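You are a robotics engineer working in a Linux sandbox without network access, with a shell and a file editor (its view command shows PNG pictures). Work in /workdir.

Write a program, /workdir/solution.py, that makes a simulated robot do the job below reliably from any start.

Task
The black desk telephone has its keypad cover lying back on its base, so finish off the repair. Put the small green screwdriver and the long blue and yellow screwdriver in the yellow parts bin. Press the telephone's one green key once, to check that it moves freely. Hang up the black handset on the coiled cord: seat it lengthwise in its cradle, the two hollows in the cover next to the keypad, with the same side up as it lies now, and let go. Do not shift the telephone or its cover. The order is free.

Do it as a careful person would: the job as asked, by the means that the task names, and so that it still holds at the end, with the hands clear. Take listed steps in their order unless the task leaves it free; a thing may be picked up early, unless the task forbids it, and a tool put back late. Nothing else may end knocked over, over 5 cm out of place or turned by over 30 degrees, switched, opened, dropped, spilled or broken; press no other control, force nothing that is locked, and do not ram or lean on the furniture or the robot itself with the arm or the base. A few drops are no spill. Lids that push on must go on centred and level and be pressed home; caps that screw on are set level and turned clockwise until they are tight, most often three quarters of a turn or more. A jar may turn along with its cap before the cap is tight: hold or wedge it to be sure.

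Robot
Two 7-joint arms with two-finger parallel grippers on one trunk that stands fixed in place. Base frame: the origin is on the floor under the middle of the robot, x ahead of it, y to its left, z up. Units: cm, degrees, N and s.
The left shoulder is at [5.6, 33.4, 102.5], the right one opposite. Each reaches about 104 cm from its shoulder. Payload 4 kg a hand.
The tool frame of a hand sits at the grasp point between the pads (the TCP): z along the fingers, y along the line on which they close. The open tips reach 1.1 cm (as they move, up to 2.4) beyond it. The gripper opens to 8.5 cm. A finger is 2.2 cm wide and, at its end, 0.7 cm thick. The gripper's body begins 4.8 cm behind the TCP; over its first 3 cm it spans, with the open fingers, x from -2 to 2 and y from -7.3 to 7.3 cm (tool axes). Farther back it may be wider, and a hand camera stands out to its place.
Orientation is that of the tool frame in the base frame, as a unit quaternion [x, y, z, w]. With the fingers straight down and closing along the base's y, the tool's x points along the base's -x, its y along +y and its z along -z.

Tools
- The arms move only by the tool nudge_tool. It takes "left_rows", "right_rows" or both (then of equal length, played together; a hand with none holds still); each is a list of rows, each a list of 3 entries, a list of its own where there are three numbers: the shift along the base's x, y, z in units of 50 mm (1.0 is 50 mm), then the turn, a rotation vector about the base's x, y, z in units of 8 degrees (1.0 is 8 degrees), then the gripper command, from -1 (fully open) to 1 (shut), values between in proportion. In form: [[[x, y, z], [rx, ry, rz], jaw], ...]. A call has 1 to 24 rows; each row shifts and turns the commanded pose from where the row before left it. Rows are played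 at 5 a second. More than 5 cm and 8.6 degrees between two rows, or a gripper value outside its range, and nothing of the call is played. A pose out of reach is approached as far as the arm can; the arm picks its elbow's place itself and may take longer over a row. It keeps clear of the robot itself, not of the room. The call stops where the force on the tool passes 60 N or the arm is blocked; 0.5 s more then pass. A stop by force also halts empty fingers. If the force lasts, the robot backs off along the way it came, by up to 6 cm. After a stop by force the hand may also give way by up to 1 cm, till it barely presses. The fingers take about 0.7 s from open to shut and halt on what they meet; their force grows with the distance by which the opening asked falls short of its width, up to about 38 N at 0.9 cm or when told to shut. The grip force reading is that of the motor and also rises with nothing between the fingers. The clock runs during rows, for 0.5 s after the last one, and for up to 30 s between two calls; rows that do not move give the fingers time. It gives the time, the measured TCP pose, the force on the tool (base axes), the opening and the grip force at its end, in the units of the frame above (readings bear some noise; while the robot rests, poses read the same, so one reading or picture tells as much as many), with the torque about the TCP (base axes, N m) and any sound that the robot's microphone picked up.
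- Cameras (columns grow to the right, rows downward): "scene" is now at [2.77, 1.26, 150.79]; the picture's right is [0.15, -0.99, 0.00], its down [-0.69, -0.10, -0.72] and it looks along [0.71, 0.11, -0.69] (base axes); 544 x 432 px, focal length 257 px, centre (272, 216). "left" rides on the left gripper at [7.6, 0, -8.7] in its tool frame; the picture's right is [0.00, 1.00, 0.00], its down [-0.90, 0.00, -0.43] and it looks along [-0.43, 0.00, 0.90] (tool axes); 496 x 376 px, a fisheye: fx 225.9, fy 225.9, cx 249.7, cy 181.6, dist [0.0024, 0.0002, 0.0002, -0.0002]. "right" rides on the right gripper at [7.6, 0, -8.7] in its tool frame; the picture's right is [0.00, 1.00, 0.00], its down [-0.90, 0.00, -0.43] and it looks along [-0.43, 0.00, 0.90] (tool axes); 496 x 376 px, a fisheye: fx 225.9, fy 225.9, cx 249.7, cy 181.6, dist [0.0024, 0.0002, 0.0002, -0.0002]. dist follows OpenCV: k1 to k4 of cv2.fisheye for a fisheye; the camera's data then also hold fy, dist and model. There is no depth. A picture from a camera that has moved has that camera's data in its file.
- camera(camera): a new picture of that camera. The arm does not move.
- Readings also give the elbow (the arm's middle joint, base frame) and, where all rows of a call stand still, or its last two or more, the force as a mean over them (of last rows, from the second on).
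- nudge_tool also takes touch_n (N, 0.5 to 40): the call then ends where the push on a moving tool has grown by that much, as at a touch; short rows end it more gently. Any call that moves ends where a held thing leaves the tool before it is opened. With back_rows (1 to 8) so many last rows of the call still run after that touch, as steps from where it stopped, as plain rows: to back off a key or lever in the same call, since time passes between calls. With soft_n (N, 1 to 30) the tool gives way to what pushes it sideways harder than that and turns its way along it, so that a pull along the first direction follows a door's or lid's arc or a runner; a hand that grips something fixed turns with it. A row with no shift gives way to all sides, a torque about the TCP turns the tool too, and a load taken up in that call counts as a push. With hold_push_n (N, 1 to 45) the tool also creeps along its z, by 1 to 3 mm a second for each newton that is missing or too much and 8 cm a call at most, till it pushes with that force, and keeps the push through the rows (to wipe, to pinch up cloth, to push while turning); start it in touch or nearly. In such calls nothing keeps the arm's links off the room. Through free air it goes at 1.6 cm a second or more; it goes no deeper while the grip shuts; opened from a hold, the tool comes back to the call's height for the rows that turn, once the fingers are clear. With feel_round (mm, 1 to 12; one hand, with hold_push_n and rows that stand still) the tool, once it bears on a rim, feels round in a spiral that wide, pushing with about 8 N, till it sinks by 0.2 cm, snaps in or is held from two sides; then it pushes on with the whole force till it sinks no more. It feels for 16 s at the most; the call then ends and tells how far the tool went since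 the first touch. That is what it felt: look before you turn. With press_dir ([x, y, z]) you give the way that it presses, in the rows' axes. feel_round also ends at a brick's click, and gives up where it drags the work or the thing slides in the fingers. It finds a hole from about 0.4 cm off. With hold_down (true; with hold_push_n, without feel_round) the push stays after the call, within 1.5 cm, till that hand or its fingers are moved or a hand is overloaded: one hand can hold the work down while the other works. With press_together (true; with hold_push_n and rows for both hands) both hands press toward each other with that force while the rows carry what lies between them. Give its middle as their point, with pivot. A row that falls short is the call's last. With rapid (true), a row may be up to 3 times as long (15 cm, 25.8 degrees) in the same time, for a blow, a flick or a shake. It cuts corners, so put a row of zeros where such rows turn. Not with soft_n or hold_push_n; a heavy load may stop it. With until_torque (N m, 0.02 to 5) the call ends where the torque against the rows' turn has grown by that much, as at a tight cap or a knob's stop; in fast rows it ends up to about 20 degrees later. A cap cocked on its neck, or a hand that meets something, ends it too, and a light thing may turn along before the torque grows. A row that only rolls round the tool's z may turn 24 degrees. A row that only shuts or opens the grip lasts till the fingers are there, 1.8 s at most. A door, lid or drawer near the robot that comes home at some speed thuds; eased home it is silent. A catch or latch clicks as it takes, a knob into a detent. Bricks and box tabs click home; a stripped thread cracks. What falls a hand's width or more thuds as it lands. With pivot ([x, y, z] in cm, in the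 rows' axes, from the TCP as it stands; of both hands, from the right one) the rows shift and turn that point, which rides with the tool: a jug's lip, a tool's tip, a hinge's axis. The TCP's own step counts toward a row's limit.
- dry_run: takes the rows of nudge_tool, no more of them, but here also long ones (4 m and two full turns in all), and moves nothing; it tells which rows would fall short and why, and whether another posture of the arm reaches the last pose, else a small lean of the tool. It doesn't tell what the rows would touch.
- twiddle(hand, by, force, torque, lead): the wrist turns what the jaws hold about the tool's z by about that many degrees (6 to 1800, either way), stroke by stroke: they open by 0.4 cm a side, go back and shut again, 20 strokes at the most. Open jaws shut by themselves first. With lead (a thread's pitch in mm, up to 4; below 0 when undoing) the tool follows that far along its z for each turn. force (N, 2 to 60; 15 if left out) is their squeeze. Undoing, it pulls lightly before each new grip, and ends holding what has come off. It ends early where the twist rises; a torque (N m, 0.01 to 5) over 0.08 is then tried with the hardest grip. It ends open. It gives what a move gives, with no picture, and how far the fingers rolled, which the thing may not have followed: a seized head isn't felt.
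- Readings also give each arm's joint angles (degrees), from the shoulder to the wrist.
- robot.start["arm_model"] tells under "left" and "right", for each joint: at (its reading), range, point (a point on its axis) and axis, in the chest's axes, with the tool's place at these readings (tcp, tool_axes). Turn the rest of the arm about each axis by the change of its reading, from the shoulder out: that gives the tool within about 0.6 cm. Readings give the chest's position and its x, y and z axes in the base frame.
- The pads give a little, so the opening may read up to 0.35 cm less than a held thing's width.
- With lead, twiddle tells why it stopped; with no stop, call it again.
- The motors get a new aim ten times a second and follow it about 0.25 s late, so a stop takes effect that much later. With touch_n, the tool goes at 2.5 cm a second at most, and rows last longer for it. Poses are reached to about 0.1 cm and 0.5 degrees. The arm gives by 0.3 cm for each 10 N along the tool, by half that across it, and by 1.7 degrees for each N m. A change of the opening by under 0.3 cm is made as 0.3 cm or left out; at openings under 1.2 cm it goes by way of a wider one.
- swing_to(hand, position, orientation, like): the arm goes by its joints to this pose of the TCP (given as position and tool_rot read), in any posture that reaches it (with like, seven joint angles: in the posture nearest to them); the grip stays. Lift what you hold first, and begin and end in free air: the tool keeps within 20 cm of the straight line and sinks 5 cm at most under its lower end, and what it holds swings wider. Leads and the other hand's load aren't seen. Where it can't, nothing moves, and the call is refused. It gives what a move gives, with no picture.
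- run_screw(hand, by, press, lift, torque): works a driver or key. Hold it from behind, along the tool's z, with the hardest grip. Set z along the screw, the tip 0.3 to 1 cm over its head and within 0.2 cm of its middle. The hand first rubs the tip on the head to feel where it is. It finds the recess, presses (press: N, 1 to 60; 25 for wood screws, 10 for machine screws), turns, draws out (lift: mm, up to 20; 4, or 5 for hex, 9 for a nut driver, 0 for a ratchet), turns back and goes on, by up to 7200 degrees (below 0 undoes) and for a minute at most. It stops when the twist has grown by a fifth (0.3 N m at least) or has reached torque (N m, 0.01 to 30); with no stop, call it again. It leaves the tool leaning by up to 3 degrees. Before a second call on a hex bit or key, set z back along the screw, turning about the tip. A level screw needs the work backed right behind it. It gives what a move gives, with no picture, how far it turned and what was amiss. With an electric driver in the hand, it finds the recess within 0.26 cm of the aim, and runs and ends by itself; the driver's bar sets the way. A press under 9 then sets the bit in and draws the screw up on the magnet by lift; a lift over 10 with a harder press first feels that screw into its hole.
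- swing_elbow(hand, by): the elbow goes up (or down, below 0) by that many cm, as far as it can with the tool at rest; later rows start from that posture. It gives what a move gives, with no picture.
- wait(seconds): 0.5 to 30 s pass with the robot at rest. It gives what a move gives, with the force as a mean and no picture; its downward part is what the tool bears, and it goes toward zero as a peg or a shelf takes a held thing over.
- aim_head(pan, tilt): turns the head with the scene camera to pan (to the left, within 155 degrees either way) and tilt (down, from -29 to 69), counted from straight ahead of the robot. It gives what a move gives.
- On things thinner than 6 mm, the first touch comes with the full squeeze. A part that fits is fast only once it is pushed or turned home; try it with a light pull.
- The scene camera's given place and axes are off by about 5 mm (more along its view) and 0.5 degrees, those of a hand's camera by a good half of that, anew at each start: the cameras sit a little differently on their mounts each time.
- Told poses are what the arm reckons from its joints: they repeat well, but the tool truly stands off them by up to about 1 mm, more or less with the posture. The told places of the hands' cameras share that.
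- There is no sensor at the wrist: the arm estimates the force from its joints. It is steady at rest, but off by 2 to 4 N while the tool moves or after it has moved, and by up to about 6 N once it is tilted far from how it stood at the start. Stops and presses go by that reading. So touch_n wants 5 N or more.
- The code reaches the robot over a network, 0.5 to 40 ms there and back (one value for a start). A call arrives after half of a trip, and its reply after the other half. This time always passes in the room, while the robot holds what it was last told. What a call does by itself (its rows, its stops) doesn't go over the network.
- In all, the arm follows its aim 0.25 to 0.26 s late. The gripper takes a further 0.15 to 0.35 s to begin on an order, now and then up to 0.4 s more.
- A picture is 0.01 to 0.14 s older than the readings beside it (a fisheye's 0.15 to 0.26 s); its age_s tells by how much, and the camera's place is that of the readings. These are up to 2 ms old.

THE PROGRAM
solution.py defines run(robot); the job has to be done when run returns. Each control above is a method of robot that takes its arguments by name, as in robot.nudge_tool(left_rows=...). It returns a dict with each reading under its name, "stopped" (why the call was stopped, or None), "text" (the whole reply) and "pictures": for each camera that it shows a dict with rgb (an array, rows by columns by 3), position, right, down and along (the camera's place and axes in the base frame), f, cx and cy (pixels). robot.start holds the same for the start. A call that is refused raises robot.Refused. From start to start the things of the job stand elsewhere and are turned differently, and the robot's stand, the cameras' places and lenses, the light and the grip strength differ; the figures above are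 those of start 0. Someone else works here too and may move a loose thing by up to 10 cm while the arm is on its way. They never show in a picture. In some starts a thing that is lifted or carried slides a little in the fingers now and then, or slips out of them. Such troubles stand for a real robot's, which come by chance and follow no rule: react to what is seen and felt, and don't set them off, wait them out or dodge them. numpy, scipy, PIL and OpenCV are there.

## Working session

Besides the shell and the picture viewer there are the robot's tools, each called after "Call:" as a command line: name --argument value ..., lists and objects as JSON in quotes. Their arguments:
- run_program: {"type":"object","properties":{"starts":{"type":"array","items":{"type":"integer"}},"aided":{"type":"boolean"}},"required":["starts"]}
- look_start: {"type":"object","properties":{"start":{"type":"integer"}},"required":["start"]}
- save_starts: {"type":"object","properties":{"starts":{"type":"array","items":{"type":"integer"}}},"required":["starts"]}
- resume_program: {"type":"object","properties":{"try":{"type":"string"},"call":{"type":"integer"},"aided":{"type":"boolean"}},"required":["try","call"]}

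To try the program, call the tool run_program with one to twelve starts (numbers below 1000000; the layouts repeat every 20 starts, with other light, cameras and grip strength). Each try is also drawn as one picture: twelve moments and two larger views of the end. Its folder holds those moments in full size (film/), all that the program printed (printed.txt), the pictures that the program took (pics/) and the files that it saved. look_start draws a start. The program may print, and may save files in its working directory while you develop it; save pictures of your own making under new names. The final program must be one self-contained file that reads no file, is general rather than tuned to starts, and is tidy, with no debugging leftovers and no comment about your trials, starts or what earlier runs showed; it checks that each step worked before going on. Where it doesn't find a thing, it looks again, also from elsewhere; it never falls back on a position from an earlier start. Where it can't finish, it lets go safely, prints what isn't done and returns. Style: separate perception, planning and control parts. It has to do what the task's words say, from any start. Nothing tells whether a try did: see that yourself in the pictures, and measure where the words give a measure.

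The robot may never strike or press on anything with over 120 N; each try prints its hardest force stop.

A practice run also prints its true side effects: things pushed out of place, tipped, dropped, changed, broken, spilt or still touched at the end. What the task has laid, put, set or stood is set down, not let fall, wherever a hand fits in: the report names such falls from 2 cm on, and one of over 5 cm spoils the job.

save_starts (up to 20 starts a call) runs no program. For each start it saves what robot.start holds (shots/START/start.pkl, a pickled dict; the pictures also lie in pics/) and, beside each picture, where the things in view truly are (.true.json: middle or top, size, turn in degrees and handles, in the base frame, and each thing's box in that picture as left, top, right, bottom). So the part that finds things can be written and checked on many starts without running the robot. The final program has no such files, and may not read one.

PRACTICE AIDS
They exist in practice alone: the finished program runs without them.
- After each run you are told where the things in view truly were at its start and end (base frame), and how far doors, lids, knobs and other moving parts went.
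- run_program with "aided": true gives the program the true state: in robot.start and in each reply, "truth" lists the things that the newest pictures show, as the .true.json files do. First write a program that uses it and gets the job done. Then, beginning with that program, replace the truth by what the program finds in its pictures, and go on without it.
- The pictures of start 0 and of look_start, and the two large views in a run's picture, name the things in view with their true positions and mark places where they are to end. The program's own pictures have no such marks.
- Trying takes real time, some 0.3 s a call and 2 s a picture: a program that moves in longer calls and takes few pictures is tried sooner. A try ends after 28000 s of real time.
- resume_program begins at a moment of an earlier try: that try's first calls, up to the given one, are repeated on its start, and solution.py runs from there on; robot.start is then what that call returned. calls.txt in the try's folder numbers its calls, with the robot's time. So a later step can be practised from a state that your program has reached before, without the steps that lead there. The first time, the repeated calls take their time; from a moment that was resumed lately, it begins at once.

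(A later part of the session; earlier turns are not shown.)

View /workdir/view/a.png

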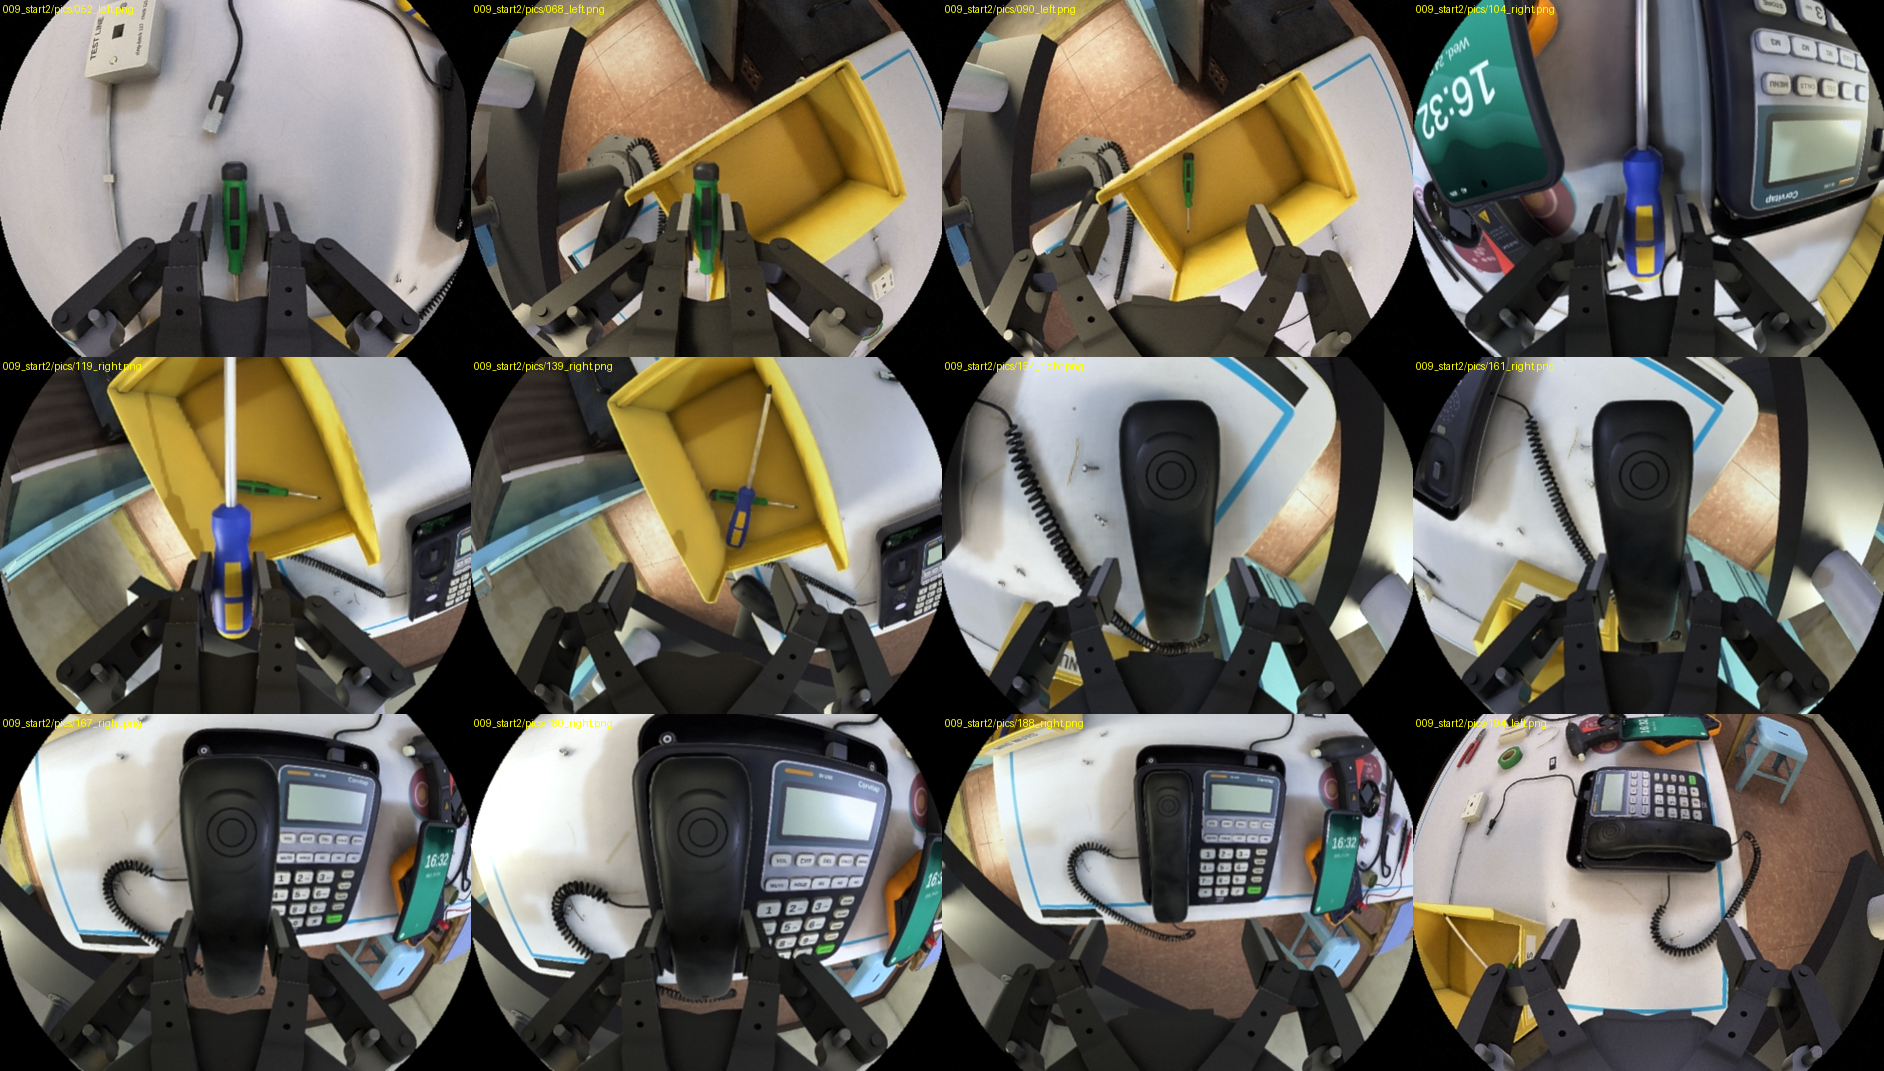

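```bash
cd /workdir/dev && cat t1.py t2.py; sed -n 1,150p ../runs/009_start2/printed.txt | cut -c1-190 | sed -n 24,110p
```

```text
from lib import *
B,P,blue,H,G=layout(2); S=[]
fs=[f'runs/005_start2/pics/{k}_left.png' for k in ('033','036','040','043','047','050')]+['runs/009_start2/pics/012_right.png','runs/009_start2/pics/032_right.png','runs/009_start2/pics/096_right.png','runs/009_start2/pics/188_right.png','runs/005_start2/pics/084_right.png']
for f in fs:
    v=load(f); t=time.time(); p=detect_phone(v,P@shift(3,2)); t1=time.time()-t
    if p is None: print(f,'none'); continue
    n,px=key_pixels(v,p); print(f[-14:],err(p,P),len(n),'%.2f %.2f'%(t1,time.time()-t-t1))
    if len(n)>5: S.append(('left' if 'left' in f else 'right',v,n,px))
p,m=fit_keypad(S,P,True); print(err(p,P))
for s in m: print(s,origin(m[s]),rotation_of(m[s]).as_rotvec(degrees=True))
keys=mapped(KEY_PLANE,np.c_[KEYS[:,:2],np.zeros(len(KEYS))])
for s,v,n,px in S:
    e=v.project(mapped(p,keys[n]),v.told@m[s])-px; print(s,e.mean(0),e.std(0))
np.savez('dev/mounts2.npz',**m)
R='runs/009_start2/pics/'
ims=[draw(load(R+f+'.png',o)) for f,o in (('012_right',8.5),('016_right',0),('060_left',1.5),('111_right',2.7),('161_right',4.45),('154_right',6.9))]
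montage(ims,3)
from lib import *
B,P,blue,H,G=layout(2); M=np.load('dev/mounts2.npz')
fs=[(f'runs/005_start2/pics/{k}.png',8.5) for k in ('058_left','062_left','066_left','081_right','084_right','033_left','050_left')]+[(f'runs/009_start2/pics/{k}.png',o) for k,o in (('146_right',8.5),('150_right',8.5),('154_right',6.9))]
V=[load(f,o,M['left' if 'left' in f else 'right']) for f,o in fs]
def edges(v,solid,pose):
    m=silhouette(v,solid,pose); ok=~morphed(v.blocked,cv2.MORPH_DILATE,2); I=[];O=[]
    for st in((0,1),(0,-1),(1,0),(-1,0)):
        e=v.pixels[m&ok&~ndimage.shift(m,st,order=0,mode='nearest')]; I.append(e); O.append(e-st[::-1])
    I,O=np.vstack(I),np.vstack(O); a,b=solid.gaps(pose,v.eye,v.rays(I)),solid.gaps(pose,v.eye,v.rays(O)); k=np.flatnonzero((abs(a)<0.7)&(b>a)); k=k[::len(k)//250+1]
    return v.rays((I[k]+O[k])/2)
s0=np.array([(-8.65, 2.1, -0.7, -2.8), (-7.0, 2.3, 0.0, -3.0), (-5.0, 2.25, 0.6, -2.7),(-3.5, 2.2, 0.85, -1.3), (0.0, 2.2, 1.0, -1.0), (3.5, 2.3, 0.85, -1.3),(5.0, 2.4, 0.6, -2.8), (7.0, 2.45, 0.1, -3.0), (8.65, 2.3, -0.6, -2.9)])
def bar(s,r=0.95):
    t=np.linspace(0,len(s)-1,33); q=np.stack([np.interp(t,np.arange(len(s)),s[:,i]) for i in range(4)],1)
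    return np.array([(x,y,z,r) for x,h,tp,b in q for y in np.linspace(r-h,h-r,4) for z in(tp-r,min(b+r,tp-r))])
s=s0.copy(); pose=H
for it in range(2):
    HANDSET.body=bar(s); E=[edges(v,HANDSET,pose) for v in V]
    def res(p):
        b=bar(s0+p[:-2].reshape(-1,4)); T=H@shift(0,p[-2])@turn('z',p[-1]*5)
        return np.r_[np.concatenate([HANDSET.gaps(T,v.eye,r,b) for v,r in zip(V,E)])/0.08,p/0.4]
    r=least_squares(res,np.zeros(s0.size+2),loss='soft_l1',max_nfev=15); s=s0+r.x[:-2].reshape(-1,4); pose=H@shift(0,r.x[-2])@turn('z',r.x[-1]*5)
    print(s,r.x[-2:],np.median(abs(r.fun))*0.08)
HANDSET.body=bar(s)
montage([draw(v,[(HANDSET,pose)],[silhouette(v,HANDSET,pose)]) for v in V[:5]+V[7:]],4)
fs=[(f'runs/005_start2/pics/{k}_left.png') for k in ('010','014','017','021','024','028','058','071')]+['runs/009_start2/pics/037_left.png','runs/009_start2/pics/090_left.png','runs/009_start2/pics/139_right.png']
V=[load(f,8.5,M['left' if 'left' in f else 'right']) for f in fs]; E=[edges(v,BIN,B) for v in V]
def res(p):
    BIN.body=mirrored([(p[0],p[1],0),(p[2],p[3],p[4])]); T=B@shift(p[5],p[6])@turn('z',p[7])
    return np.concatenate([BIN.gaps(T,v.eye,r) for v,r in zip(V,E)])/0.08
r=least_squares(res,[7.2,11.4,7.5,11.75,12.5,0,0,0],loss='cauchy'); print(r.x,np.median(abs(r.fun))*.08)
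montage([draw(v,[(BIN,B)],[silhouette(v,BIN,B)]) for v in V[:8]],4,'view/b.png')
      truth speaker key [54.2, -18.4, 78.2] None None
real 59.965941429138184
      truth green screwdriver [69.9, 17.6, 75.6] 135.0 3
      truth parts bin [56.9, 25.8, 81.2] -45.0 0
      truth blue screwdriver [66.0, -14.7, 75.9] -141.0 3
      truth case screw [55.3, 10.0, 75.2] 89.0 81
      truth case screw [51.1, 9.4, 75.2] -151.0 81
      truth case screw [41.0, 6.9, 75.2] -169.0 81
      truth case screw [40.2, 3.5, 75.2] 46.0 81
green screwdriver ('left', np.float64(-3.2), np.int64(180), np.int64(18)) 2.95 0.34824492555340636
[66.8] over: l [71.65, 15.84, 92.91] F [0.2, 0.5, -0.8] w 8.52 q [9, 46, -2, 62, -10, 58, 39] None []
      truth green screwdriver [69.9, 17.6, 75.6] 135.0 3
      truth parts bin [56.9, 25.8, 81.2] -45.0 0
[69.0] hover: l [71.72, 15.78, 85.91] F [1.4, 1.1, 1.4] w 8.52 q [9, 49, -3, 68, -11, 48, 41] None []
      truth green screwdriver [69.9, 17.6, 75.6] 135.0 3
      truth parts bin [56.9, 25.8, 81.2] -45.0 0
[72.2] narrow: l [71.7, 15.74, 85.96] F [0.6, 1.9, 0.7] w 2.92 q [9, 49, -3, 68, -11, 48, 41] None []
[76.9] down [71.68426915 15.81573085 77.86653056]: l [71.67, 15.76, 77.84] F [2.8, 0.7, -0.8] w 2.92 q [8, 56, -3, 72, -13, 38, 44] None []
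      truth green screwdriver [69.9, 17.6, 75.6] 135.0 3
      truth parts bin [56.9, 25.8, 81.2] -45.0 0
[80.7] shut: l [71.69, 15.77, 77.88] F [2.7, 0.7, -0.8] w 1.51 q [8, 56, -3, 72, -12, 38, 44] None []
      truth green screwdriver [69.8, 17.6, 75.6] 135.0 3
      truth parts bin [56.9, 25.8, 81.2] -45.0 0
[83.4] lifted: l [71.73, 15.8, 85.94] F [2.0, -1.0, -0.6] w 1.51 q [9, 49, -2, 68, -11, 48, 42] None []
      truth green screwdriver [69.9, 17.7, 83.7] 135.0 3
      truth parts bin [56.9, 25.8, 81.2] -45.0 0
[86.0] raised: l [71.7, 15.81, 93.02] F [1.4, 1.8, -0.3] w 1.51 q [9, 45, -2, 63, -10, 57, 40] None []
[94.1] carried: l [51.15, 24.14, 93.03] F [0.7, -2.0, -0.6] w 1.51 q [46, 42, 48, 81, -14, 79, -102] None []
      truth green screwdriver [51.6, 21.6, 90.8] -77.0 6
      truth parts bin [56.9, 25.8, 81.2] -45.0 0
      truth green screwdriver [51.6, 21.6, 90.8] -77.0 6
      truth parts bin [56.9, 25.8, 81.2] -45.0 0
[102.0] entry: l [51.1, 24.07, 86.27] F [-0.3, 0.8, -1.2] w 1.51 q [32, 42, 22, 86, -1, 67, -116] None []
[103.3] entry2: l [51.99, 24.98, 85.79] F [2.3, -1.5, 0.8] w 1.51 q [31, 43, 22, 85, -1, 67, -115] None []
      truth green screwdriver [52.4, 22.4, 83.6] -77.0 6
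      truth parts bin [56.9, 25.8, 81.2] -45.0 0
[108.9] in [52.00584743 24.96610663 78.25854504] thing [52.3951137  22.46583455 76.03      ]: l [52.0, 24.98, 78.3] F [-0.6, -2.2, 0.6] w 1.51 q [31, 50, 21, 88, -3, 57, -116] None []
      truth green screwdriver [52.4, 22.4, 76.1] -77.0 6
      truth parts bin [56.9, 25.8, 81.2] -45.0 0
      truth green screwdriver [52.4, 22.4, 76.1] -77.0 6
      truth parts bin [56.9, 25.8, 81.2] -45.0 0
[112.5] open: l [52.02, 24.97, 78.33] F [-0.7, -2.2, 0.7] w 3.13 q [31, 50, 21, 88, -3, 57, -116] None []
      truth green screwdriver [52.4, 22.4, 76.0] -77.0 3
      truth parts bin [56.9, 25.8, 81.3] -45.0 0
[115.5] out: l [51.95, 24.95, 86.35] F [0.3, -1.9, -1.5] w 3.13 q [32, 42, 23, 85, -1, 67, -115] None []
      truth green screwdriver [52.4, 22.4, 76.0] -77.0 3
      truth parts bin [56.9, 25.8, 81.3] -45.0 0
real 143.04779314994812
blue screwdriver ('right', np.float64(-5.7), np.int64(0), np.int64(0)) 3.5 1.074180710606684
[134.2] over: r [70.52, -11.21, 92.99] F [-1.6, -0.7, -1.6] w 8.52 q [17, 60, 1, 30, -5, 90, -158] None []
      truth parts bin [56.9, 25.8, 81.3] -45.0 0
      truth blue screwdriver [66.0, -14.7, 75.9] -141.0 3
[136.4] hover: r [70.42, -11.26, 85.82] F [-1.8, -0.1, -0.1] w 8.52 q [17, 63, 2, 35, -5, 83, -157] None []
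      truth parts bin [56.9, 25.8, 81.3] -45.0 0
      truth blue screwdriver [66.0, -14.7, 75.9] -141.0 3
[139.2] narrow: r [70.4, -11.24, 85.76] F [-0.9, 0.5, -1.6] w 3.52 q [17, 63, 2, 35, -5, 83, -157] None []
[143.9] down [ 70.49262302 -11.20295058  77.76540259]: r [70.47, -11.17, 77.67] F [-2.2, 1.8, -1.1] w 3.52 q [18, 68, 2, 41, -6, 73, -156] None []
      truth parts bin [56.9, 25.8, 81.3] -45.0 0
      truth blue screwdriver [66.0, -14.7, 75.9] -141.0 3
[147.4] shut: r [70.47, -11.16, 77.71] F [-1.6, 2.6, -3.4] w 2.69 q [18, 68, 2, 41, -6, 73, -156] None []
      truth parts bin [56.9, 25.8, 81.3] -45.0 0
      truth blue screwdriver [66.0, -14.6, 75.9] -141.0 3
[150.2] lifted: r [70.47, -11.22, 85.79] F [-1.4, -0.3, -4.8] w 2.69 q [18, 63, 3, 35, -6, 83, -156] None []
      truth parts bin [56.9, 25.8, 81.3] -45.0 0
      truth blue screwdriver [65.9, -14.7, 83.9] -141.0 3
[152.8] raised: r [70.46, -11.19, 93.01] F [-2.2, 1.5, -3.8] w 2.69 q [18, 59, 3, 31, -7, 89, -157] None []
[160.4] carried: r [51.21, 22.66, 92.91] F [-0.8, -0.3, -1.8] w 2.69 q [39, 62, -26, 31, 11, 81, -34] None []
      truth parts bin [56.9, 25.8, 81.3] -45.0 0
      truth blue screwdriver [56.5, 24.8, 91.2] 19.0 19
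      truth parts bin [56.9, 25.8, 81.3] -45.0 0
      truth blue screwdriver [56.5, 24.8, 91.2] 19.0 19
[168.1] entry: r [51.26, 22.69, 86.38] F [-2.4, -0.1, -4.0] w 2.69 q [38, 64, -25, 39, 10, 72, -33] None []
[169.4] entry2: r [52.1, 23.53, 85.74] F [-0.8, 1.0, -2.7] w 2.69 q [39, 66, -24, 34, 10, 74, -32] None []
      truth parts bin [56.9, 25.8, 81.3] -45.0 0
      truth blue screwdriver [57.4, 25.7, 84.1] 19.0 19
[175.1] in [52.1388545  23.52897019 78.35558471] thing [57.39119008 25.76691802 76.53973682]: r [52.14, 23.56, 79.5] F [-1.0, 1.4, -1.5] w 2.69 q [38, 69, -24, 39, 10, 66, -31] stopped in ro
      truth parts bin [56.9, 25.8, 81.3] -45.0 0
      truth blue screwdriver [57.3, 25.7, 77.8] 19.0 19
      truth parts bin [56.9, 25.8, 81.3] -45.0 0
      truth blue screwdriver [57.3, 25.7, 77.8] 19.0 19
[178.8] open: r [52.09, 23.53, 79.5] F [-1.5, 1.4, -1.2] w 4.35 q [39, 70, -24, 38, 10, 67, -31] None []
      truth parts bin [56.9, 25.8, 81.3] -45.0 0
      truth blue screwdriver [55.9, 24.1, 78.5] 8.0 13
[181.6] out: r [52.08, 23.49, 86.38] F [-0.1, 0.0, -1.0] w 4.35 q [40, 67, -23, 32, 9, 76, -32] None []
      truth parts bin [56.9, 25.8, 81.3] -45.0 0
      truth blue screwdriver [55.9, 24.1, 78.5] 8.0 13
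real 222.06530928611755
```

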